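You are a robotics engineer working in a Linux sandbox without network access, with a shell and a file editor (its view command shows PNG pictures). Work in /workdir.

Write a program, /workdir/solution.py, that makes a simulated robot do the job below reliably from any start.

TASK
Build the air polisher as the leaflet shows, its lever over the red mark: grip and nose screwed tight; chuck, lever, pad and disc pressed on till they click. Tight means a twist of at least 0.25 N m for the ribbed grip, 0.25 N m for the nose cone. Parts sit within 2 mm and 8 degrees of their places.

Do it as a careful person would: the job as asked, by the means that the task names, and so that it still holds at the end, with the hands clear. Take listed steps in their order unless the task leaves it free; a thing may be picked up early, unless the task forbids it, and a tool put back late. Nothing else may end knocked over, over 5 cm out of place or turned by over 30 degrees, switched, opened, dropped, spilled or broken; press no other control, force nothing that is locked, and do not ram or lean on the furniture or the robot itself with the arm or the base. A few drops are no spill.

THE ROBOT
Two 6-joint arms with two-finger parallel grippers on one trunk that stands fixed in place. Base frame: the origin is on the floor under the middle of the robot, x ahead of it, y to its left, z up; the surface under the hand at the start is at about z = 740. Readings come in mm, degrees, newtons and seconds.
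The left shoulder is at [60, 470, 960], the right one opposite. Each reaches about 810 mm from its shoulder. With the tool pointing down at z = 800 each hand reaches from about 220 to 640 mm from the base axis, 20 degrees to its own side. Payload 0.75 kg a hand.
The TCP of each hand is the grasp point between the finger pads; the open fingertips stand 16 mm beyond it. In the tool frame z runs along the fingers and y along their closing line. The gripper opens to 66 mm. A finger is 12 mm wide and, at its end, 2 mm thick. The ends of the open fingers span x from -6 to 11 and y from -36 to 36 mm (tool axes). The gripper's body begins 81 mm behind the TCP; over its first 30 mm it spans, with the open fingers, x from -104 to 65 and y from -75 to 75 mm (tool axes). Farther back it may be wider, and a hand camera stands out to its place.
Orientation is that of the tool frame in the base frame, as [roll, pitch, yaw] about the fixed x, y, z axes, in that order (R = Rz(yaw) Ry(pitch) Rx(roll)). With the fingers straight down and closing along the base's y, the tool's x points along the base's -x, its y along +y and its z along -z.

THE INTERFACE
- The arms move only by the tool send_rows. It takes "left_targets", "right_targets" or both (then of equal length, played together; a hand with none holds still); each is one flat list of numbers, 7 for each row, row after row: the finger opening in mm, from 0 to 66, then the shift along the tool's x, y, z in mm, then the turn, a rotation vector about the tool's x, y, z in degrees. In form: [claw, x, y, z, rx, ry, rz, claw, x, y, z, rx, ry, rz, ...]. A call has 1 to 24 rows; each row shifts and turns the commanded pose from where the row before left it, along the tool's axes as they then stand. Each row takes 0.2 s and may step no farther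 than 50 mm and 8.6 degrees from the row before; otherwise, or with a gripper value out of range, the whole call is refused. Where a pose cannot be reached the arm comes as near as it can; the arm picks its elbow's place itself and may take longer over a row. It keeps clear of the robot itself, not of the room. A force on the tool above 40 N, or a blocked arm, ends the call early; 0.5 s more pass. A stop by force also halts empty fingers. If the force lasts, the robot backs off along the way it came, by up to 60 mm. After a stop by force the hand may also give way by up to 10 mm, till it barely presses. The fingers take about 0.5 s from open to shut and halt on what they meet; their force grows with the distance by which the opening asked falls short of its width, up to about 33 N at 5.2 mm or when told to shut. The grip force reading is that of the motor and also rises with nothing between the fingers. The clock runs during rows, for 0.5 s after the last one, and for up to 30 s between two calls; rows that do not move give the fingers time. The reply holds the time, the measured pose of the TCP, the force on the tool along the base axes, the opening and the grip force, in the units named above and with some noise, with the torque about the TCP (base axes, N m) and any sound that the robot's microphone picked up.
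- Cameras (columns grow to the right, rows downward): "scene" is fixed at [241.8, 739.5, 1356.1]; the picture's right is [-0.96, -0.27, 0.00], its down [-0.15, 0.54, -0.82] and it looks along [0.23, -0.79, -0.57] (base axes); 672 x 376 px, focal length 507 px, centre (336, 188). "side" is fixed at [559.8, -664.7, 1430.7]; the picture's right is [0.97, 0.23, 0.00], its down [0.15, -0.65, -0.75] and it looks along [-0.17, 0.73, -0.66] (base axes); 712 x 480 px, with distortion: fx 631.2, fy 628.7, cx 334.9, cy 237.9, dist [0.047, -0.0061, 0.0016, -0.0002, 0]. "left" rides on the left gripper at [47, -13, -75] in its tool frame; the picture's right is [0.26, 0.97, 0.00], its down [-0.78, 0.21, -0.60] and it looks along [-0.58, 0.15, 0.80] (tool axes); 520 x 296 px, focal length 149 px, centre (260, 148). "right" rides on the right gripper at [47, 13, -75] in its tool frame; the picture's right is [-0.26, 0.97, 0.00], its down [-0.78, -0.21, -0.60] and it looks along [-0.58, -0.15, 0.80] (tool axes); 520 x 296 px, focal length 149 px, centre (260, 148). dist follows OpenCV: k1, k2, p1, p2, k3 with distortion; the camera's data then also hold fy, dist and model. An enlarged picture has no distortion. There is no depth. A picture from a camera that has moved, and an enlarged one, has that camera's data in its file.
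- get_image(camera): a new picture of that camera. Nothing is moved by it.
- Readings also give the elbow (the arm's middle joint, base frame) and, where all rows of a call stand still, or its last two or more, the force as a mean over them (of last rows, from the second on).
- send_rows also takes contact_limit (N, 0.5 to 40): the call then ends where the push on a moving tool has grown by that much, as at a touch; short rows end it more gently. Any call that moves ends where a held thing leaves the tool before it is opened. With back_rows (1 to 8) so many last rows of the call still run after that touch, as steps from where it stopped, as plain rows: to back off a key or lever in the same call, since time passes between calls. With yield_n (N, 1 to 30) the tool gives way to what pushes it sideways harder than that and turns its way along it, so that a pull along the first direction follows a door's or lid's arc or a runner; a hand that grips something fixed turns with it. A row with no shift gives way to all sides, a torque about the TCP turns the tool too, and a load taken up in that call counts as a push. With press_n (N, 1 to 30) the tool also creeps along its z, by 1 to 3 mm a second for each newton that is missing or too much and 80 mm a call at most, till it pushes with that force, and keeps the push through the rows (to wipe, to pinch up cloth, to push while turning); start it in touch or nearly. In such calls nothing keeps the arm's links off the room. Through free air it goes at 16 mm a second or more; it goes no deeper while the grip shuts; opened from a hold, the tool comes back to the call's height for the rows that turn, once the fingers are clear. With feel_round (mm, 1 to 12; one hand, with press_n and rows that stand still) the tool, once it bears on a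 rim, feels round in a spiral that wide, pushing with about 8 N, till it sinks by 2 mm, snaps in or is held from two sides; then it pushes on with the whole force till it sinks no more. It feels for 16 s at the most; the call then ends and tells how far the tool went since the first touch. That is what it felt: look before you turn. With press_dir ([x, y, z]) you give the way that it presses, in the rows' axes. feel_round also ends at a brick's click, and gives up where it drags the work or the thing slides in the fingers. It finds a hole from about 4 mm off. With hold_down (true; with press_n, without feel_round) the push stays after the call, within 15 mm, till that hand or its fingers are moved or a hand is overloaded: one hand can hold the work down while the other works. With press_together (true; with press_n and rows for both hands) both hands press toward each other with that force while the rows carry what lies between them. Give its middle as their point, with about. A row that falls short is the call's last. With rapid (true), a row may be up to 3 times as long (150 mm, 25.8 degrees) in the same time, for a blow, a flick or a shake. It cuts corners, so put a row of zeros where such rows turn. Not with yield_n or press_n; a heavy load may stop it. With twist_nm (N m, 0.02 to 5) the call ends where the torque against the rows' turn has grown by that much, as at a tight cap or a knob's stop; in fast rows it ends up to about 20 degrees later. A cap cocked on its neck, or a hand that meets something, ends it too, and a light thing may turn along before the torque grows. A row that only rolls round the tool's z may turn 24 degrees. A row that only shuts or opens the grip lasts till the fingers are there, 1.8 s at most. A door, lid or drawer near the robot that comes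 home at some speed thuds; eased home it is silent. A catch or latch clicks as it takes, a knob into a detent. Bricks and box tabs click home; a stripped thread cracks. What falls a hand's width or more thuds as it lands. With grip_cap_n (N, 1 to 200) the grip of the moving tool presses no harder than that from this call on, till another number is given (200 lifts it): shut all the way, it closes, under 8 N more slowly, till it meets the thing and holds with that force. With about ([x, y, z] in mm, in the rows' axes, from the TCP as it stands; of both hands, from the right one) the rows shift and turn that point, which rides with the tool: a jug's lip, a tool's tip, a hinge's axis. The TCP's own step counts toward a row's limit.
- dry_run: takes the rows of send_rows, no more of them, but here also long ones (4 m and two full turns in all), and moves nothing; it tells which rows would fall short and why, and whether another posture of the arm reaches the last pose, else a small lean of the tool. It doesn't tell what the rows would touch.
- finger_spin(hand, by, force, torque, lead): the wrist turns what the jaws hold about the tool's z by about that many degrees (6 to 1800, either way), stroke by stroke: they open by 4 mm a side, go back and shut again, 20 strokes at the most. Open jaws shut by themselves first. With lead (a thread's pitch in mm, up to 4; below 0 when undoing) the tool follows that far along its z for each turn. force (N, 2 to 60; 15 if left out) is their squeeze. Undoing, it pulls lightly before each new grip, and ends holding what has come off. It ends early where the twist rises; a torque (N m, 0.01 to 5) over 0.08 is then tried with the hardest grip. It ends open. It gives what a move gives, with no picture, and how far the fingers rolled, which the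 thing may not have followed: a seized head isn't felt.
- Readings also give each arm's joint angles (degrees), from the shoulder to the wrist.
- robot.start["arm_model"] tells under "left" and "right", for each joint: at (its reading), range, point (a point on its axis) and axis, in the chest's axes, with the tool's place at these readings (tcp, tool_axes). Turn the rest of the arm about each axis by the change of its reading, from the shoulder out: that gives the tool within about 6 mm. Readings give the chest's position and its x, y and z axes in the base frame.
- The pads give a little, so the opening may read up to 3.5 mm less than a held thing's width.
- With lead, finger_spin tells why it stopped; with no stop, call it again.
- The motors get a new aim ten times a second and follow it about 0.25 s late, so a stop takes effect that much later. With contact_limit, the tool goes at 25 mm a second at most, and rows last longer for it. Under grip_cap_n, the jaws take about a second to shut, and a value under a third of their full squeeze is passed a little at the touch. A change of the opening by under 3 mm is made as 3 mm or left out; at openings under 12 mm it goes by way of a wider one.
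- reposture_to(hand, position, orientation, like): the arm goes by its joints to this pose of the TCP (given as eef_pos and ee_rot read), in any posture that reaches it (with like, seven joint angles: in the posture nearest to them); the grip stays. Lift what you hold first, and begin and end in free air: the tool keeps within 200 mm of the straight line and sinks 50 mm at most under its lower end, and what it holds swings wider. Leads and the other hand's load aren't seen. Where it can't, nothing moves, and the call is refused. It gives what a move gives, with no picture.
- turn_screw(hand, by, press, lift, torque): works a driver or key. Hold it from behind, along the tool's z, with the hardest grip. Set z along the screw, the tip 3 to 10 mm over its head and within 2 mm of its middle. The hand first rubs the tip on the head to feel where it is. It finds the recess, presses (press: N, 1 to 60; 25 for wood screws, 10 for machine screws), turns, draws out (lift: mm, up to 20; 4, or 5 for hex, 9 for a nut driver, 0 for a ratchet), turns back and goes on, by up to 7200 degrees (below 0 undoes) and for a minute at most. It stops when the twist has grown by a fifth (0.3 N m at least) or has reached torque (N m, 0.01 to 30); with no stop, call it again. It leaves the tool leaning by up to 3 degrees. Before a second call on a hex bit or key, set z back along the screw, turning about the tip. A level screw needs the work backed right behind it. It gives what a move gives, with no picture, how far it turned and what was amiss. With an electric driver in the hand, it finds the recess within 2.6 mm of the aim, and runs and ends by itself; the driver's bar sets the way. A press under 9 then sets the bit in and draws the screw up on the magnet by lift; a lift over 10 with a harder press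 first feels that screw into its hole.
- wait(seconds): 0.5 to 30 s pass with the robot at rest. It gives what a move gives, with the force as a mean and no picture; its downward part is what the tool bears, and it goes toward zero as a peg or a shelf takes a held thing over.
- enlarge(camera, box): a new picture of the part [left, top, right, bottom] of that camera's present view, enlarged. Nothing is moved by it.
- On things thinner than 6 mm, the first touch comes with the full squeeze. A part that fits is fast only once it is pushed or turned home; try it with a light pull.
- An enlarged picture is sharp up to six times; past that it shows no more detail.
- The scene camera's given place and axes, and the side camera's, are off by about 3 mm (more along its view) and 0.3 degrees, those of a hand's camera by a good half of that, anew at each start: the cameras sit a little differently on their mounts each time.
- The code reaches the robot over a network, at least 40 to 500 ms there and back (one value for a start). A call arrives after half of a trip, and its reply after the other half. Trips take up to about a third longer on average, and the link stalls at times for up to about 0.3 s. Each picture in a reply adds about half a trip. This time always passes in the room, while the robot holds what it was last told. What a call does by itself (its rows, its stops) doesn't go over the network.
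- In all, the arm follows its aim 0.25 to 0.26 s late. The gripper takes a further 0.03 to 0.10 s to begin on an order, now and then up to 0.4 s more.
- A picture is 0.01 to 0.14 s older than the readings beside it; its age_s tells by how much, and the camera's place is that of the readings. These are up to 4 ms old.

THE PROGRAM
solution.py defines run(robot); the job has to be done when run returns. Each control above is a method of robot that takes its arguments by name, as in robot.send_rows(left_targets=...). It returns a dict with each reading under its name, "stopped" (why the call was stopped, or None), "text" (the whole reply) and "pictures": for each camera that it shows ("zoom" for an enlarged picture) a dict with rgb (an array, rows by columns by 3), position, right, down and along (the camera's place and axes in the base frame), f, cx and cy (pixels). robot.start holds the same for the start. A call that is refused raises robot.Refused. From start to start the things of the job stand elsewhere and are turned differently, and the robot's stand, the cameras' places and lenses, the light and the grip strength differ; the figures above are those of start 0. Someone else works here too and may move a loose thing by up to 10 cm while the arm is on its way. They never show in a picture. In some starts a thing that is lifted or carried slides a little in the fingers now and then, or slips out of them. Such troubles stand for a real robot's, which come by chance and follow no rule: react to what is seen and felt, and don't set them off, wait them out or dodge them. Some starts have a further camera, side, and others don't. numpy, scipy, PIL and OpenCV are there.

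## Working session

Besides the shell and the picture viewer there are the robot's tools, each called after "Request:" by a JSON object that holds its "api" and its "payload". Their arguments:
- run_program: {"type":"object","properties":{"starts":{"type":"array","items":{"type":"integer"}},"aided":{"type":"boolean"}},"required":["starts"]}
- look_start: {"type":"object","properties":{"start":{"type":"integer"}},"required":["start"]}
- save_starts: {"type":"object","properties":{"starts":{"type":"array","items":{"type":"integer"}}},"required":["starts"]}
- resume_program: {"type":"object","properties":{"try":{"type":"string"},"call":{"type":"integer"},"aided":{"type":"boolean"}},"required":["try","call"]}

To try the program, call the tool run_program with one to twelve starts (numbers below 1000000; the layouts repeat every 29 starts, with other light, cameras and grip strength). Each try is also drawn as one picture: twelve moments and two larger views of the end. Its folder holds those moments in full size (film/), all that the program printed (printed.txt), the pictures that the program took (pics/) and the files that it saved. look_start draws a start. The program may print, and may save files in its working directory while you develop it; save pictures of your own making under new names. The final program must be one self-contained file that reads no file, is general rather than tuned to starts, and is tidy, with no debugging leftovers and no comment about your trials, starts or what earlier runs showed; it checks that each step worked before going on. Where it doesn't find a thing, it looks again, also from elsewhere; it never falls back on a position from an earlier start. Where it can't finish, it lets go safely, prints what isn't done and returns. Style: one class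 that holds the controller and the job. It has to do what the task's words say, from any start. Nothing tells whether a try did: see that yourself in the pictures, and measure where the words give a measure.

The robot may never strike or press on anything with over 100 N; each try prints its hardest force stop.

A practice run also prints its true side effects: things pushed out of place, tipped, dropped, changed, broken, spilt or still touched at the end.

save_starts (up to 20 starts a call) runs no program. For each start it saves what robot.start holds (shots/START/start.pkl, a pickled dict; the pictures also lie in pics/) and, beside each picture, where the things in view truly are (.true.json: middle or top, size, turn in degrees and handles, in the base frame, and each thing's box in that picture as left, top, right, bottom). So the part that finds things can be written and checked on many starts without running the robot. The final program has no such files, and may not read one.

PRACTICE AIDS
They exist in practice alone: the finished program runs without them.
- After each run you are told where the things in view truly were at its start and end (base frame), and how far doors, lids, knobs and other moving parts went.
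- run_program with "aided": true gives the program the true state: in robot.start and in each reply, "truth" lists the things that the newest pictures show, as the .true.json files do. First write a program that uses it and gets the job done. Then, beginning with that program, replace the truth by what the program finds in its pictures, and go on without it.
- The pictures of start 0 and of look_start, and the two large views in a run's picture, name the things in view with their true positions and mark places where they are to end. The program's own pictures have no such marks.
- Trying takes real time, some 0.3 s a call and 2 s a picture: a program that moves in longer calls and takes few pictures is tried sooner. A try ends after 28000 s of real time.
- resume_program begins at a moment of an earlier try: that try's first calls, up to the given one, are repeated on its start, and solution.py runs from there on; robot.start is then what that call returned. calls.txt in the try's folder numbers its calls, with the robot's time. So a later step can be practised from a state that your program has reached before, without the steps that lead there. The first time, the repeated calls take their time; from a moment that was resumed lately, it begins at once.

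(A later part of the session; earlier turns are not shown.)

```bash
cd /workdir && sed -n 520,870p src/g_robot.py
```

```text
    def sweep(self, arm, target, height):
        """Moves to a far pose joint by joint, with hand and load over a height."""
        first, last = arm.angles, self.posture(arm, target)
        if last is None:
            raise RuntimeError(f"a place is out of the {arm.hand} arm's reach")
        span = max(np.linalg.norm(target[:3, 3] - world(arm.tool)[:3, 3]) / 30, np.abs(last - first).max() / (6 * DEG))
        poses = [arm.base.local @ forward(arm.chain, first + share * (last - first) + arm.offsets)[0] @ arm.play
                 for share in eased(int(1.5 * span) + 2)]
        self.trace(arm, [self.raised(arm, place, height) for place in poses])

    def travel(self, arm, target, height=0.0):
        """Moves to a pose over everything that stands on the table, and over a given height."""
        start = world(arm.tool)
        height = max(height, self.ceiling(start, target, 130) + 18)
        if self.underside(arm, start) < height - 3:
            self.glide(arm, self.raised(arm, start, height))
        self.sweep(arm, self.raised(arm, target, height), height - 4)
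        if self.underside(arm, target) < height:
            self.glide(arm, self.raised(arm, target, 0))

    def stand_by(self, arm, target):
        arm.claw = OPEN
        if difference(world(arm.tool), target, 14, 8) > 1:
            self.travel(arm, target)

    def park(self, arm, beyond=0.0):
        """Takes a free hand back to its own side, and well beyond a given y."""
        out = np.clip(arm.side * beyond, 0, 300)
        self.stand_by(arm, pose((300 + out / 4, arm.side * (210 + out), 980), leaning(-arm.side * 10 * DEG, 25 * DEG)))

    def watch(self, arm, point, back=135, swerve=0.0):
        """Sets a free hand where its camera sees a point."""
        azimuth = self.bearing(arm, point) + swerve
        target = self.raised(arm, pose(point - back * heading(azimuth) + UP * 75, leaning(azimuth, 28 * DEG)), TABLE + 118)
        self.stand_by(arm, self.raised(arm, target, self.ceiling(target, target, 110) + 12))

    def watch_beside(self, arm, point, back, azimuth):
        """The same, well off the azimuth from which the other hand works."""
        apart = arm.side * (azimuth - self.bearing(arm, point))
        self.watch(arm, point, back, -arm.side * np.clip(85 * DEG - apart, 0, 35 * DEG))

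    def draw_back(self, arm):
        """Opens the jaws a little, takes them up and back from what was between them, and opens them wide."""
        self.grip(arm, min(OPEN, max(arm.claw, arm.width + 16 * (arm.claw == 0))))
        self.glide(arm, self.raised(arm, shifted(world(arm.tool), UP * 28 - 22 * heading(azimuth_of(world(arm.tool)))), 0), pace=8)
        self.grip(arm, OPEN)

    # ------------------------------------------------------------ finding a part that has strayed

    def suspects(self, arm, part, spot):
        """Poses in which a part may be lying near a spot, by the edges that nothing else accounts for."""
        view, found = self.look(arm, spot, 260), []
        self.refit([view], self.known(), arm.tool, spread(4, 1), 0.3)
        blank_out(view, self.known(), [each for each in self.covers(view) if not each.name.endswith("board")], spot[2])
        for rest in resting_poses(part.form, STEPS[part.name].flat, part.kind in EVEN):
            for merit, guess in scan(view, part, [part], spot, 125, AROUND, 3, rest):
                centre = carry(guess, middle_of(part.form))
                ray = centre - world(view.camera)[:3, 3]
                found.append((merit, shifted(guess, ray / ray[2] * (self.floor_at(centre) - spot[2]))))
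        return [guess for _, guess in sorted(found, key=lambda pair: -pair[0])[:4]]

    def inspect(self, arm, part, guesses):
        """Fits a lost part to close views of both hands, from guesses that lie near each other."""
        centres = [carry(guess, middle_of(part.form)) for guess in guesses]
        views = self.both_look(arm, np.mean(centres, axis=0), 45 + size_of(part.form) + np.ptp(centres, axis=0).max())
        for view in views:
            blank_out(view, self.known(), self.hands_in(view), TABLE)
        part.local = guesses[0]
        outcome = self.pick_guess(views, part, guesses, level_spread(part, 4, (9, 9, 7)), seek=True)
        return self.see_spin(views, part, spread(1.5, (3, 3, 10))) if outcome.least > FAINT and STEPS[part.name].keyed else outcome

    def see_spin(self, views, part, cov):
        """Fits a keyed part from all the turns about its axis that look much alike."""
        angles = (0, np.pi)[:1 + (part.kind == "lever")] if STEPS[part.name].flat else AROUND[::3]
        return self.pick_guess(views, part, [world(part) @ pose(yaw=angle) for angle in angles], cov)

    def seek(self, part):
        """Finds a part that has been moved or has fallen: from several sides, then farther out.

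        A place where it has been seen twice already, without being got hold of, is passed over.
        """
        last, centre = world(part), middle(part) * (1, 1, 0) + UP * (TABLE + 8)
        falls = [shifted(last, -UP * drop) for drop in np.arange(0, skin_of(part)[:, 2].min() - TABLE + 5, 8)]
        spots = [centre] * 3 + [centre + 150 * heading(angle) for angle in AROUND[::10]]
        self.hand_over(part, None, LEVEL)
        for index, (spot, swerve) in enumerate(zip(spots, cycle((0, 30 * DEG, -30 * DEG)))):
            arm = self.arms["left" if spot[1] > 0 else "right"]
            self.park(self.other(arm))
            self.watch(arm, spot + UP * 100, 100, swerve)
            self.watch(self.other(arm), spot + UP * 100, 220)
            groups = [[guess] for eye in (arm, self.other(arm)) for guess in self.suspects(eye, part, spot)]
            before, outcomes = self.memory(), []
            for guesses in groups + [falls[::-1][k:k + 5] for k in range(0, len(falls) * (index < 3), 5)]:
                outcome = self.inspect(arm, part, guesses)
                missed = sum(np.linalg.norm(middle(part) - place) < 12 for place in self.sightings)
                outcomes += [outcome] * bool(outcome.mean > SEEN and outcome.least > FAINT and outcome.count > 60 and missed < 2)
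                self.recall(before)
            if outcomes:
                self.adopt(outcomes)
                self.sightings.append(middle(part))
                part.lost, part.strayed = False, True
                return self.park(self.other(arm))
        part.local, self.sightings = last, []
        raise RuntimeError(f"the {part.name} is not to be seen")

    def follow_board(self, arm, part):
        """Makes sure of the board that a missing part should stand on. Tells whether the part has moved with it."""
        board = lineage(part)[-1]
        if board.kind != "board":
            return False
        self.watch(arm, world(board)[:3, 3] + UP * 130, 110)
        view = self.look(arm, world(board)[:3, 3], 320)
        if self.refit([view], self.standing_on(board, part), board, spread((5, 5, 0), (0, 0, 3)), 0.3) < SEEN:
            self.locate(view, board, world(board)[:3, 3], 120)
        return self.see_part(arm, part, 130)

    # ------------------------------------------------------------ taking a part

    def seat_of(self, plan):
        return world(self.things[plan.base]) @ plan.seat

    def upright(self, hold, grasp):
        """How a held part is to be turned when it is put in."""
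        seat = self.seat_of(hold)
        if not hold.keyed:
            return pose(yaw=self.bearing(hold.arm, seat[:3, 3]) - azimuth_of(grasp))
        return pose(yaw=yaw_of(seat) + np.pi * (hold.name.startswith("vane") and grasp[0, 2] < 0))

    def seat_strain(self, hold, grasp=None):
        grasp = hold.grasp if grasp is None else grasp
        return self.strain(hold.arm, shifted(self.upright(hold, grasp), self.seat_of(hold)[:3, 3]) @ grasp)

    def off_floor(self, holds, place):
        """Those holds that come from above at a part's pose, each made so shallow that the fingertips spare the floor."""
        for hold in holds:
            axes, point = place[:3, :3] @ hold.grasp[:3, :3], carry(place, hold.held_at)
            if axes[2, 2] > -0.63 or abs(axes[2, 1]) > 0.55:
                continue
            floor = max(self.floor_at(point + axes[:, 1] * side * (hold.opening / 2 + 4)) for side in (-1, 0, 1))
            tips = point[2] + ((CORNERS - hold.spot) @ axes[2]).min() - abs(axes[2, 1]) * hold.opening / 2
            spot = hold.spot - axes[2] * (1, 0, 1) * max(0, floor + np.clip(point[2] - floor - 3.2, -0.7, 1.5) - tips)
            turned = np.hypot(*(axes[:2, 1] - heading(self.bearing(hold.arm, point) + np.pi / 2)[:2]))
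            across = min(0, hold.arm.side * point[1]) / 70
            cost = hold.cost + across ** 2 + (axes[2, 1] / 0.15) ** 2 + turned ** 2 / 2
            if spot[2] < 14.6 and abs(spot[0] - 3.2) < 4:
                yield hold_of(hold, hold.grasp[:3, :3], cost=cost + max(0, spot[2] - 12.5), spot=spot)

    def meeting(self, hold, grasp):
        """How the other hand can take a part from a spare hold, with the place where they meet; None if it cannot."""
        giver, taker = hold.arm, self.other(hold.arm)
        hand = carry(grasp, np.unique(np.concatenate([hand_points(hold.width), hand_points(hold.opening)]), axis=0))
        hand = hand[np.linalg.norm(hand[:, :2], axis=1) < 170]
        places = [pose((330, giver.side * y, 1030), yaw=yaw * DEG) for y, yaw in product((-30, 50), range(0, 360, 15))]
        places = [(place, self.strain(giver, place @ grasp)) for place in places]
        takes = [take for take in usual_holds(STEPS[hold.name], taker) if take.room == ROOMS[0] and take.grasp[2, 2] > -0.87]
        takes = [(take, cost + np.exp(2 - gap / 2)) for take in takes
                 if (shut := hand_gap(carry(inverse(take.grasp), hand), take.width)) > 1 and (cost := self.seat_strain(take)) < 20
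                 and (gap := min(shut, clearance(take.grasp, take.opening, hand))) > 1]
        pairs = [SimpleNamespace(**{**vars(take), "place": place, "cost": take.cost + first + second + (turned / 0.7) ** 2})
                 for (place, first), (take, second) in product(places, takes)
                 if abs(turned := wrap(azimuth_of(place @ take.grasp) - self.bearing(taker, place[:3, 3]))) < 70 * DEG]
        return cheapest(pairs, lambda pair: self.strain(taker, pair.place @ pair.grasp))

    def choose_hold(self, plan):
        """The arm and the hold that suit both ends of a part's way best; else one from which to pass it on."""
        part = self.things[plan.name]
        place, centre, mounted = world(part), middle(part), among(part, self.stack())
        points = np.concatenate([skin_of(thing) for thing in self.known(part)])
        points = points[(np.linalg.norm(points[:, :2] - centre[:2], axis=1) < 200) & (points[:, 2] > self.floor_at(centre) + 2)]
        points = np.vstack([points[:0] if mounted else points, centre - UP * 100])

        def risk(hold):
            tool = place @ hold.grasp
            cost = self.strain(hold.arm, tool)
            if cost == np.inf or self.posture(hold.arm, self.raised(hold.arm, tool, top_of(part) + 70)) is None:
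                return np.inf
            gap = clearance(tool, hold.opening, points)
            cost += sum(10 * np.exp(-difference(tried, tool, 15, 25) ** 2) for tried in self.tried)
            return cost + np.exp(2 - gap / 2) if gap > -2 else np.inf

        holds = [hold for arm in self.arms.values() for hold in self.off_floor(usual_holds(plan, arm), place)]
        best = cheapest(holds, lambda hold: cost + 2 * self.seat_strain(hold) if (cost := risk(hold)) < np.inf else cost)
        if best is None or best.cost > 40:
            holds = [hold for arm in self.arms.values() for hold in self.off_floor(spare_holds(plan, arm, place[2, :3]), place)
                     if hand_gap(carry(inverse(hold.grasp), part.form.skin), hold.width + 6) > 1]
            ranked = sorted(((hold.cost + risk(hold), index) for index, hold in enumerate(holds)))
            for cost, index in ranked[:30]:
                if cost < (best.cost - 20 if best else np.inf) and self.meeting(holds[index], holds[index].grasp):
                    return holds[index]
        if best is None:
            raise RuntimeError(f"the {plan.name} is out of reach")
        return best

    def see_part(self, arm, part, span):
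        """Looks at a part that stands by itself, with what is around it."""
        view = self.look(arm, middle(part), span)
        if part.parent is not None:
            self.fit(view, self.standing_on(lineage(part)[-1], part))
        return self.refit([view], [part], part, level_spread(part, (4, 4, 0.5), (1, 1, 5)), 0.3) >= SEEN

    def reach_for(self, plan):
        """Brings an open hand over a part, and follows the part if it has been moved."""
        part = self.things[plan.name]
        part.lost = part.lost or part.parent is None
        for _ in range(4):
            if part.lost:
                self.seek(part)
            hold, known = self.choose_hold(plan), world(part)
            arm, other = hold.arm, self.other(hold.arm)
            if hold.passing or arm.side * known[1, 3] < 70 or np.linalg.norm((world(other.tool) - known)[:2, 3]) < 120:
                self.park(other, known[1, 3])
            arm.claw = OPEN
            self.tried.append(known @ hold.grasp)
            self.travel(arm, self.raised(arm, known @ hold.grasp, top_of(part) + 24))
            if not among(part, self.stack()):
                self.loosen(lineage(part)[-1], level_spread(lineage(part)[-1], (1, 1, 0), (0, 0, 0.5)))
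            self.loosen(part, level_spread(part, (1.5, 1.5, 0), (0.3, 0.3, 2)))
            part.lost = not (self.see_part(arm, part, 150) or self.follow_board(arm, part))
            if not part.lost and np.linalg.norm((world(arm.tool) - world(part) @ hold.grasp)[:2, 3]) < 20:
                return hold
        raise RuntimeError(f"the {plan.name} is not where it was seen")

    def grips(self, hold):
        soft = hold.squeeze and hold.width > 20
        return max(0.7, hold.width - (10 if soft else 5)) < hold.arm.width < hold.width + 2

    def close_on(self, hold):
        """Takes a part in the jaws."""
        arm, part = hold.arm, self.things[hold.name]
        arm.claw, narrow = hold.opening, hold.room < ROOMS[0]
        self.glide(arm, self.raised(arm, shifted(world(part) @ hold.grasp, UP * (9 + 12 * narrow)), 0))
        if not self.see_part(arm, part, 40 + size_of(part.form) * 0.8):
            raise RuntimeError(f"the {hold.name} is not where it was seen")
        if narrow:
            self.settle(arm, hold.spot, carry(world(part), hold.held_at) + UP * 14, 1.0, 2.0)
        self.settle(arm, hold.spot, carry(world(part), hold.held_at) + UP * 3, 1.0, 2.0)
        if self.settle(arm, hold.spot, carry(world(part), hold.held_at), 0.5, 0.9, tries=4 if hold.passing else 8) > 4:
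            raise RuntimeError(f"the jaws do not get round the {hold.name}")
        self.grip(arm, 0.0, hold.squeeze)
        if not self.grips(hold):
            raise RuntimeError(f"the {hold.name} is not in the jaws")

    def take_up(self, hold):
        """Makes the part in the jaws ride with the hand."""
        arm, part = hold.arm, self.things[hold.name]
        local = inverse(world(arm.tool)) @ world(part)
        axes = turn(np.cross(local[:3, :3] @ np.rint(hold.grasp[:3, 1]), (0, 1, 0)) * hold.flat) @ local[:3, :3]
        part.parent, part.local = arm.tool, pose(carry(local, hold.held_at) * (1, 0, 1) - axes @ hold.held_at, axes)
        arm.held, arm.hold = part, hold
        self.doubt(part, self.slide(arm, (1, 0.3, 1), (1, 2.5, 1)))

    def slide(self, arm, shift, angle):
        """A covariance of the held part's pose, along the tool's axes and about the pads."""
        return spread(shift, angle, inverse(arm.held.local) @ pose(arm.hold.spot))

    def see_held(self, arm, views):
        """Fits the held part, which may have slid in the jaws."""
        self.loosen(arm.held, self.slide(arm, (0.2, 0.05, 0.2), (0.15, 0.5, 0.15)))
        if self.refit(views, [arm.held], arm.held, self.slide(arm, (5, 0.3, 5), (1, 8, 1)), 0.42) < SEEN:
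            raise RuntimeError(f"the {arm.held.name} is not to be seen in the jaws")
        if arm.held.strayed and arm.hold.keyed and len(views) > 1:
            arm.held.strayed = self.see_spin(views, arm.held, spread(0.5, (1, 1, 8))).least < SEEN

    def fetch(self, plan):
        hold = self.reach_for(plan)
        arm, mounted = hold.arm, among(self.things[plan.name], self.stack())
        self.close_on(hold)
        self.take_up(hold)
        self.sightings = []
        if not mounted:
            self.steer(arm, hold.spot, carry(world(arm.tool), hold.spot) + UP * 18, free=False)
        return arm

    def pass_on(self, giver):
        """Sets a part upright in the air, for the other hand to take it as it should be held."""
        part, taker = giver.held, self.other(giver)
        self.park(taker)
        self.see_held(giver, [self.look(giver, middle(part), 40 + size_of(part.form))])
        hold, local = self.meeting(giver.hold, inverse(part.local)), part.local
        if hold is None:
            self.put_down(giver)
            raise RuntimeError(f"the {part.name} cannot be passed on")
        self.travel(giver, hold.place @ inverse(local))
        self.travel(taker, self.raised(taker, world(part) @ hold.grasp, top_of(part) + 24), top_of(part) + 24)
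        self.loosen(part, self.slide(giver, (1, 0.2, 1), (0.5, 3, 0.5)))
        self.loosen(taker.tool, spread(3, 0.7))
        self.see_held(giver, self.both_look(giver, middle(part), 50 + size_of(part.form)))
        if difference(local @ hold.grasp, part.local @ hold.grasp, 6, 12) > 1:
            raise RuntimeError(f"the {part.name} has slid in the jaws")
        self.close_on(hold)
        self.rest(giver)
        self.take_up(hold)
        giver.held = None
        self.grip(giver, giver.hold.opening)
        self.glide(giver, world(giver.tool) @ pose((0, 0, -90)), pace=10)
        self.park(giver)
        return taker

    def put_down(self, arm):
        """Lays the held part on a free spot of the table."""
        part, points = arm.held, np.concatenate([skin_of(thing)[:, :2] for thing in self.known(arm.held)])
        spots = [np.array([x, arm.side * y, TABLE + 100]) for x, y in product(range(260, 520, 20), range(60, 360, 20))]
        spot = max(spots, key=lambda spot: min(60, np.linalg.norm(points - spot[:2], axis=1).min()) - abs(spot[0] - 400) / 20)
        above = pose(spot, leaning(self.bearing(arm, spot), 25 * DEG))
        down = above[:3, 3] + UP * (self.floor_at(spot) + 1.5 - self.underside(arm, above))
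        self.travel(arm, pose(down + UP * 10, above[:3, :3]))
        self.lower(arm, np.zeros(3), down)
        self.rest(arm)
        self.hand_over(part, None, LEVEL)
        arm.held, part.lost = None, True
        self.draw_back(arm)

    # ------------------------------------------------------------ putting a part in

    def observe(self, arm, point, span=60):
        """Looks with both hands at the assembly and at the part that one of them holds."""
        views = self.both_look(arm, point, span)
        if 0 < max([self.refit([view], self.stack(), view.camera.parent, spread(4, 1), 0.3) for view in views]) < SEEN:
            raise RuntimeError("the assembly is not to be seen")
        if arm.held is not None:
            self.see_held(arm, views)
        return views

    def unsettle(self):
        """Allows for the play of the parts after they have been touched."""
        plays = {"pin": (0.8, 0.8, 0), "tail": (0.15, 0.15, 0.8), "rotor": (0.6, 0.6, 0.8)}
        for thing in self.stack(self.things["fixture"]):
            self.loosen(thing, spread((0.1, 0.1, 0.05), plays.get(thing.kind, (0.15, 0.15, 0.4))))

    def point_of(self, mate):
        return carry(world(self.things[mate[1]]), mate[2])

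    def height_over(self, arm, mate):
        return carry(world(arm.held), mate[0]) - self.point_of(mate)

    def is_in(self, arm, mate):
        gap = self.height_over(arm, mate)
        return gap[2] < -1.6 and np.hypot(*gap[:2]) < 2.5 - 0.05 * gap[2]

    def over(self, arm, mate, shift):
        """The tool's pose in which the held part is upright, and off a mate by a shift."""
        grasp = inverse(arm.held.local)
        upright = self.upright(arm.hold, grasp)
        return shifted(upright, self.point_of(mate) + shift - carry(upright, mate[0])) @ grasp

    def approach(self, arm, plan):
        """Brings the held part upright over its first mate, from over the assembly or from beside it."""
        mate, part, over = plan.mates[0], arm.held, partial(self.over, arm, plan.mates[0])
        clear = max(map(top_of, self.stack())) - self.point_of(mate)[2] if plan.aside is None else 0.0
        hover = over(UP * (clear + 22) + self.seat_of(plan)[:3, :3] @ (plan.aside or AXIS))
        moves = [partial(self.travel, arm, hover),
```

```bash
cd /workdir && sed -n 870,1194p src/g_robot.py
```

```text
        moves = [partial(self.travel, arm, hover),
                 partial(self.watch_beside, self.other(arm), self.point_of(mate) + UP * clear / 3, 135, azimuth_of(hover))]
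        for move in moves[::-1 if arm.side * world(arm.tool)[1, 3] > 50 else 1]:
            move()
        self.unsettle()
        self.loosen(part, self.slide(arm, (1.5, 0.2, 1.5), (0.5, 3, 0.5)))
        self.observe(arm, self.point_of(mate) + UP * (clear / 2 + 15), 125 + clear / 2)
        if difference(world(arm.tool), over(0), np.inf, 20) > 1:
            raise RuntimeError(f"the {part.name} has turned in the jaws")
        for _ in range(3):
            self.glide(arm, over(UP * (clear + 7)), pace=6)
            self.observe(arm, self.point_of(mate) + UP * (clear + 6), 70)
            if difference(world(arm.tool), over(0), np.inf, 1.3) < 1:
                break

    def enter(self, arm, mate):
        """Aligns the held part over a mate and dips it in; where it lands on the rim, lifts it and tries again."""
        def own():
            return carry(arm.held.local, mate[0])

        if self.height_over(arm, mate)[2] > 12:
            self.lower(arm, own(), self.point_of(mate) + UP * 5, near=2.5)
            self.observe(arm, self.point_of(mate) + UP * 4, 60)
        for attempt in range(12):
            slant = self.slant(arm, own())
            hole = self.point_of(mate) + heading(2.4 * attempt) * 0.25 * np.sqrt(attempt)
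            self.settle(arm, own(), hole + 2.6 * slant, 0.35, 1.2)
            owed = 0.0
            while owed < 4 and not self.is_in(arm, mate):
                self.steer(arm, own(), hole - 3.2 * slant, pace=1.3, free=False)
                owed += 1 if self.height_over(arm, mate)[2] > 0.9 else 2
            if self.is_in(arm, mate):
                self.unsettle()
                self.observe(arm, self.point_of(mate), 60)
                if self.is_in(arm, mate):
                    return
            self.settle(arm, own(), hole + 5 * slant, 3, 2.0, free=False)
            self.unsettle()
            self.observe(arm, self.point_of(mate) + UP * 3, 55)
            if difference(world(arm.tool), self.over(arm, mate, 0), np.inf, 3.5) > 1:
                self.glide(arm, self.over(arm, mate, UP * 5), pace=4, free=False)
                self.observe(arm, self.point_of(mate) + UP * 3, 55)
        raise RuntimeError(f"the {arm.held.name} does not go onto the {mate[1]}")

    def insert(self, arm, plan):
        if self.is_in(arm, plan.mates[0]) and tilt_of(world(arm.held)) < 7 * DEG:
            self.watch_beside(self.other(arm), self.point_of(plan.mates[-1]), 135, azimuth_of(world(arm.tool)))
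        else:
            self.approach(arm, plan)
        for mate in plan.mates:
            if not self.is_in(arm, mate):
                self.enter(arm, mate)
        origin = arm.held.local[:3, 3]
        self.lower(arm, origin, self.seat_of(plan)[:3, 3] + UP * plan.let_go)

    def release(self, arm, plan):
        """Opens the jaws, draws back, and tells whether the part has come to rest in its place."""
        part, seat = arm.held, self.seat_of(plan)
        self.rest(arm)
        left = world(part) @ pose(yaw=np.pi * (part.kind == "vane" and world(part)[:3, 0] @ seat[:3, 0] < 0))
        arm.held, part.lost = None, True
        self.hand_over(part, None, LEVEL, left)
        self.draw_back(arm)
        if np.linalg.norm((left - seat)[:2, 3]) > 8:
            return False
        fallen = pose((*left[:2, 3], seat[2, 3]), yaw=yaw_of(left))
        self.unsettle()
        self.hand_over(part, self.things[plan.base], spread(0.1, 0.1), seat if part.kind == "vane" else fallen)
        part.lost = False
        views = self.both_look(arm, carry(fallen, (0, 0, part.form.skin[:, 2].max() - 10)), 80)
        for view in views:
            self.fit(view, self.stack(part))
        if part.kind == "vane" and self.is_sunk(plan, views):
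            return True
        guesses = [between(fallen, left, share) for share in np.linspace(0, 1, int(max(0, left[2, 3] - seat[2, 3]) / 3) + 1)]
        if self.pick_guess(views, part, guesses, spread((0.6, 0.6, 1.0), (0.8, 0.8, 1.5)), seek=True).score < SEEN:
            part.lost = True
            self.hand_over(part, None, LEVEL, left)
        return not part.lost and self.is_seated(plan)

    def is_sunk(self, plan, views):
        """Whether a vane's red shows in its slot, and not over it, against the grey of the rotor."""
        def reds(view, *axes):
            return [redness(view, carry(self.seat_of(plan), point)) for point in product(*axes)]

        greys = np.array([min(reds(view, (3, 17), (-7, 7), [40])) for view in views])
        inside = [max(reds(view, (-2, 0, 2), (-0.7, 0.7), [39])) for view in views] - greys
        over = [np.median(reds(view, (-2, 0, 2), [0], [45])) for view in views] - greys
        return inside.max() > 0.1 and over.min() < 0.05

    def is_seated(self, plan):
        off = inverse(self.seat_of(plan)) @ world(self.things[plan.name])
        proud = 2.0 if plan.pressed and not self.clicked else 0.0
        return (np.hypot(*off[:2, 3]) < 2.5 and -1.9 < off[2, 3] < 1.9 + proud and tilt_of(off) < 6 * DEG
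                and (not plan.keyed or abs(yaw_of(off)) < 6 * DEG))

    # ------------------------------------------------------------ pressing

    def press(self, arm, point, limit):
        """Pushes straight down with a point of the tool, harder and harder, till something clicks."""
        start, pull = world(arm.tool), np.zeros(3)
        for force in [*range(6, 25, 6), 28, 31, 34]:
            gap = carry(start, point) - carry(world(arm.tool), point)
            if self.clicked or force > limit or gap[2] > 7 or np.linalg.norm(self.reply[arm.hand + "_wrist_force"]) > 36:
                break
            pull = pull + gap * (0.7, 0.7, 0)
            bend = self.slope(arm, point).T @ UP * -force / STIFFNESS
            angles = self.angles_for(arm, shifted(start, pull - UP * gap[2]))[0]
            self.send(arm, ramp(arm.aim, self.aim_at(arm, angles + bend, np.clip(bend / (0.1 * DEG), -1, 1)), 4.0))
        self.rest(arm)

    def press_on_top(self, arm, plan):
        """Sets the fingertips on a part that stands in its place, and pushes it home."""
        part, (point, claw) = self.things[plan.name], plan.pressed
        axes = leaning(azimuth_of(world(arm.tool)), np.pi - tilt_of(world(arm.tool)))
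        self.travel(arm, pose(carry(world(part), point) + UP * 14 - axes @ HEEL, axes))
        self.grip(arm, claw)
        self.observe(arm, carry(world(part), point), 80)
        top = carry(world(part), point)
        self.settle(arm, HEEL, top + 4 * self.slant(arm, HEEL), 0.6, 2.0)
        self.lower(arm, HEEL, top)
        self.press(arm, HEEL, 40)
        self.draw_back(arm)

    def snap(self, arm, plan):
        """Presses the held part home: in the jaws as far as their friction allows, then from above."""
        part = arm.held
        self.press(arm, part.local[:3, 3], 0 if plan.squeeze else 18)
        seated = self.release(arm, plan)
        for _ in range(3):
            if seated and not self.clicked:
                self.press_on_top(arm, plan)
                self.loosen(part, spread((0.5, 0.5, 1.0), 1.0))
                self.unsettle()
                self.observe(arm, carry(world(part), plan.pressed[0]), 80)
                seated = self.is_seated(plan)
        return self.clicked

    # ------------------------------------------------------------ turning

    def swing(self, arm, centre, angle):
        """Turns the tool about an upright axis."""
        start, count = shifted(world(arm.tool), -centre), int(abs(angle) / (4 * DEG)) + 1
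        self.trace(arm, [pose(centre, yaw=angle * (k + 1) / count) @ start for k in range(count)], free=False)

    def stroke_of(self, arm, plan, lean):
        """The azimuths between which the jaws can well be swung round a part in its seat."""
        centre = carry(self.seat_of(plan), plan.held_at)
        ends = []
        for way in (1, -1):
            azimuth = self.bearing(arm, centre)
            for _ in range(10):
                axes = leaning(azimuth + way * 5 * DEG, lean)
                if self.strain(arm, pose(centre - axes @ plan.spot, axes)) > 3:
                    break
                azimuth += way * 5 * DEG
            ends.append(azimuth)
        return ends

    def wind(self, arm, plan, azimuth, lean, lift, pace, **options):
        """Swings the jaws round a part to an azimuth, lift mm higher than they would hold it in its seat."""
        start, centre = azimuth_of(world(arm.tool)), carry(self.seat_of(plan), plan.held_at + UP * lift)
        turns = [leaning(each, lean) for each in np.linspace(start, azimuth, int(abs(azimuth - start) / pace) + 2)[1:]]
        self.trace(arm, [pose(centre - axes @ plan.spot, axes) for axes in turns], **options)
        return start - azimuth_of(world(arm.tool))

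    def twist_on(self, arm, plan):
        """The torque in N m that the hand reads about the axis of the assembly."""
        lever = (world(arm.tool)[:3, 3] - self.seat_of(plan)[:3, 3]) / 1000
        return self.reply[arm.hand + "_moment"][2] + np.cross(lever, self.reply[arm.hand + "_wrist_force"])[2]

    def lift_of(self, plan):
        return (inverse(self.seat_of(plan)) @ world(self.things[plan.name]))[2, 3]

    def see_lift(self, arm, plan):
        """Looks how high a part stands that is being screwed on; it may have dropped onto its thread."""
        part = self.things[plan.name]
        self.unsettle()
        views = self.both_look(arm, carry(world(part), plan.held_at - UP * 10), 110)
        guesses = [shifted(world(part), -UP * drop) for drop in np.arange(0, max(self.lift_of(plan) - 2, 1), 3)]
        for view in views:
            self.fit(view, self.stack(part if len(guesses) > 1 else None))
        if len(guesses) > 1 and self.pick_guess(views, part, guesses, spread((0.4, 0.4, 1.2), 0.6), seek=True).score < SEEN:
            raise RuntimeError(f"the {plan.name} is not to be seen")
        return self.lift_of(plan)

    def screw(self, arm, plan):
        """Screws the held part down, stroke by stroke, till the twist has twice grown well past what is asked."""
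        part, lean = arm.held, np.pi - tilt_of(world(arm.tool))
        first, last = self.stroke_of(arm, plan, lean)
        self.watch_beside(self.other(arm), carry(self.seat_of(plan), plan.held_at), 175, last)
        lift, twists, stalls = self.lift_of(plan), [], 0
        for stroke in range(int(2400 * DEG / max(first - last, 20 * DEG))):
            azimuth, tight = azimuth_of(world(arm.tool)), False
            while azimuth > last and not tight:
                azimuth = max(last, azimuth - max(8 * DEG, (lift - 0.6) * np.pi / PITCH))
                turned = self.wind(arm, plan, azimuth, lean, lift - 1, 5 * DEG, free=False)
                twists.append(self.twist_on(arm, plan))
                tight = twists[-1] > np.median(twists[:6]) + TWIST
                lift = max(0.0, lift - PITCH * turned / (2 * np.pi))
            stalls = stalls + 1 if tight else 0
            self.rest(arm)
            self.grip(arm, OPEN)
            arm.held = None
            self.hand_over(part, self.things[plan.base], spread((0.3, 0.3, 0.6), 0.4), shifted(self.seat_of(plan), UP * lift))
            if stalls < 2:
                self.wind(arm, plan, (first + last) / 2 + 20 * DEG if stalls else first, lean, lift, 7 * DEG)
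            if stalls or stroke % 3 == 0 or lift > 5.5:
                lift = self.see_lift(arm, plan)
            if stalls == 2:
                self.draw_back(arm)
                return self.is_seated(plan)
            self.settle(arm, plan.spot, carry(self.seat_of(plan), plan.held_at + UP * lift), 1.5, 1.5, tries=4)
            self.grip(arm, 0.0)
            if not self.grips(arm.hold):
                raise RuntimeError(f"the {plan.name} is not in the jaws")
        raise RuntimeError(f"the {plan.name} does not get tight")

    def see_rotor(self, arm):
        """Finds how the rotor is turned, from its slots; it is taken to be within an eighth of a turn of what is known."""
        rotor = self.things["rotor"]
        self.unsettle()
        views = self.both_look(arm, carry(world(rotor), (0, 0, 44)), 60)
        for view in views:
            self.fit(view, [thing for thing in self.stack() if not among(rotor, lineage(thing))])
        centre, yaw = self.seat_of(STEPS["rotor"])[:3, 3], yaw_of(world(rotor))
        guesses = [pose(centre, yaw=yaw + angle * DEG) for angle in range(-40, 41, 10)]
        if self.pick_guess(views, rotor, guesses, spread(0.3, (0.7, 0.7, 5))).score < SEEN:
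            raise RuntimeError("the rotor is not to be seen")

    def turn_rotor(self, plan):
        """Turns the rotor by its shaft, with a light grip, till a vane's slot is on the lever's side."""
        rotor, tail, arm = self.things["rotor"], self.things["tail"], self.arms["right"]
        by_shaft = step("rotor", 8, PAD, (0, 0, 76), "tail", (0, 0, 39), [], squeeze=10)
        if len(self.standing_on(rotor)) == 1:
            for each in self.arms.values():
                self.watch(each, carry(world(rotor), (0, 0, 55)), 110)
            self.see_rotor(arm)
            yaw = yaw_of(rotor.local)
            self.hand_over(rotor, tail, spread(0.2, (0.4, 0.4, 1)), world(rotor) @ pose(yaw=wrap(yaw, np.pi / 2) - yaw))
        for _ in range(7):
            angle, top = wrap(-yaw_of(rotor.local @ plan.seat)), carry(world(rotor), by_shaft.held_at)
            if abs(angle) < (4 if plan.name == "vane 4" else 10) * DEG:
                self.watch(arm, carry(world(rotor), (0, 0, 40)))
                return True
            angle /= np.ceil(abs(angle) / (55 * DEG))
            axes = leaning(self.bearing(arm, top) - angle / 2, 32 * DEG)
            hold = hold_of(by_shaft, world(rotor)[:3, :3].T @ axes, arm=arm)
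            self.watch(self.other(arm), carry(world(rotor), (0, 0, 50)), 150)
            arm.claw = hold.opening
            if np.linalg.norm(carry(world(arm.tool), hold.spot) - top) > 10:
                self.travel(arm, shifted(world(rotor) @ hold.grasp, UP * 30))
            self.close_on(hold)
            gripped = azimuth_of(world(arm.tool))
            self.swing(arm, top, angle)
            self.rest(arm)
            rotor.local = rotor.local @ pose(yaw=azimuth_of(world(arm.tool)) - gripped)
            self.grip(arm, hold.opening)
            self.see_rotor(arm)
        return False

    # ------------------------------------------------------------ the job

    def holder(self):
        return next((arm for arm in self.arms.values() if arm.held is not None), None)

    def mount(self, plan):
        """One go at a part, from wherever an earlier go has left it. Tells whether it is done."""
        arm = self.holder()
        if arm is not None and not self.grips(arm.hold) and self.release(arm, plan) and not (plan.screwed or plan.pressed):
            return True
        arm = self.holder() or self.fetch(plan)
        if arm.hold.passing or self.seat_strain(arm.hold, inverse(arm.held.local)) == np.inf:
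            arm = self.pass_on(arm)
        self.insert(arm, plan)
        return (self.screw if plan.screwed else self.snap if plan.pressed else self.release)(arm, plan)

    def recover(self):
        """After a trouble: eases both arms, and takes empty hands off what they were at."""
        for arm in self.arms.values():
            self.forget_lags(arm)
            self.rest(arm)
        for arm in self.arms.values():
            if arm.held is None and arm.claw < OPEN:
                self.draw_back(arm)

    def persist(self, name, action):
        """Tries a step till it has worked."""
        troubled, self.clicked, self.tried = False, False, []
        for _ in range(12):
            try:
                if troubled:
                    self.recover()
                troubled = False
                if action():
                    return True
            except (RuntimeError, ValueError) as trouble:
                print(f"{name}: {trouble}; trying again")
                troubled = True
        return False

    def stages(self):
        yield "finding the parts", self.survey
        for name, plan in STEPS.items():
            if plan.base == "rotor":
                yield f"turning the slot for {name}", partial(self.turn_rotor, plan)
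            yield name, partial(self.mount, plan)

    def withdraw(self):
        """Lays down what is still held and takes both hands clear."""
        if self.holder() is not None:
            self.put_down(self.holder())
        for arm in self.arms.values():
            self.park(arm)
        return True

    def build(self):
        undone = [name for name, _ in dropwhile(lambda stage: self.persist(*stage), self.stages())]
        if not self.persist("taking the hands clear", self.withdraw):
            undone.append("taking the hands clear")
        print("Not done: " + ", ".join(undone) if undone else "The polisher is built.")


def run(robot):
    Polisher(robot).build()
```

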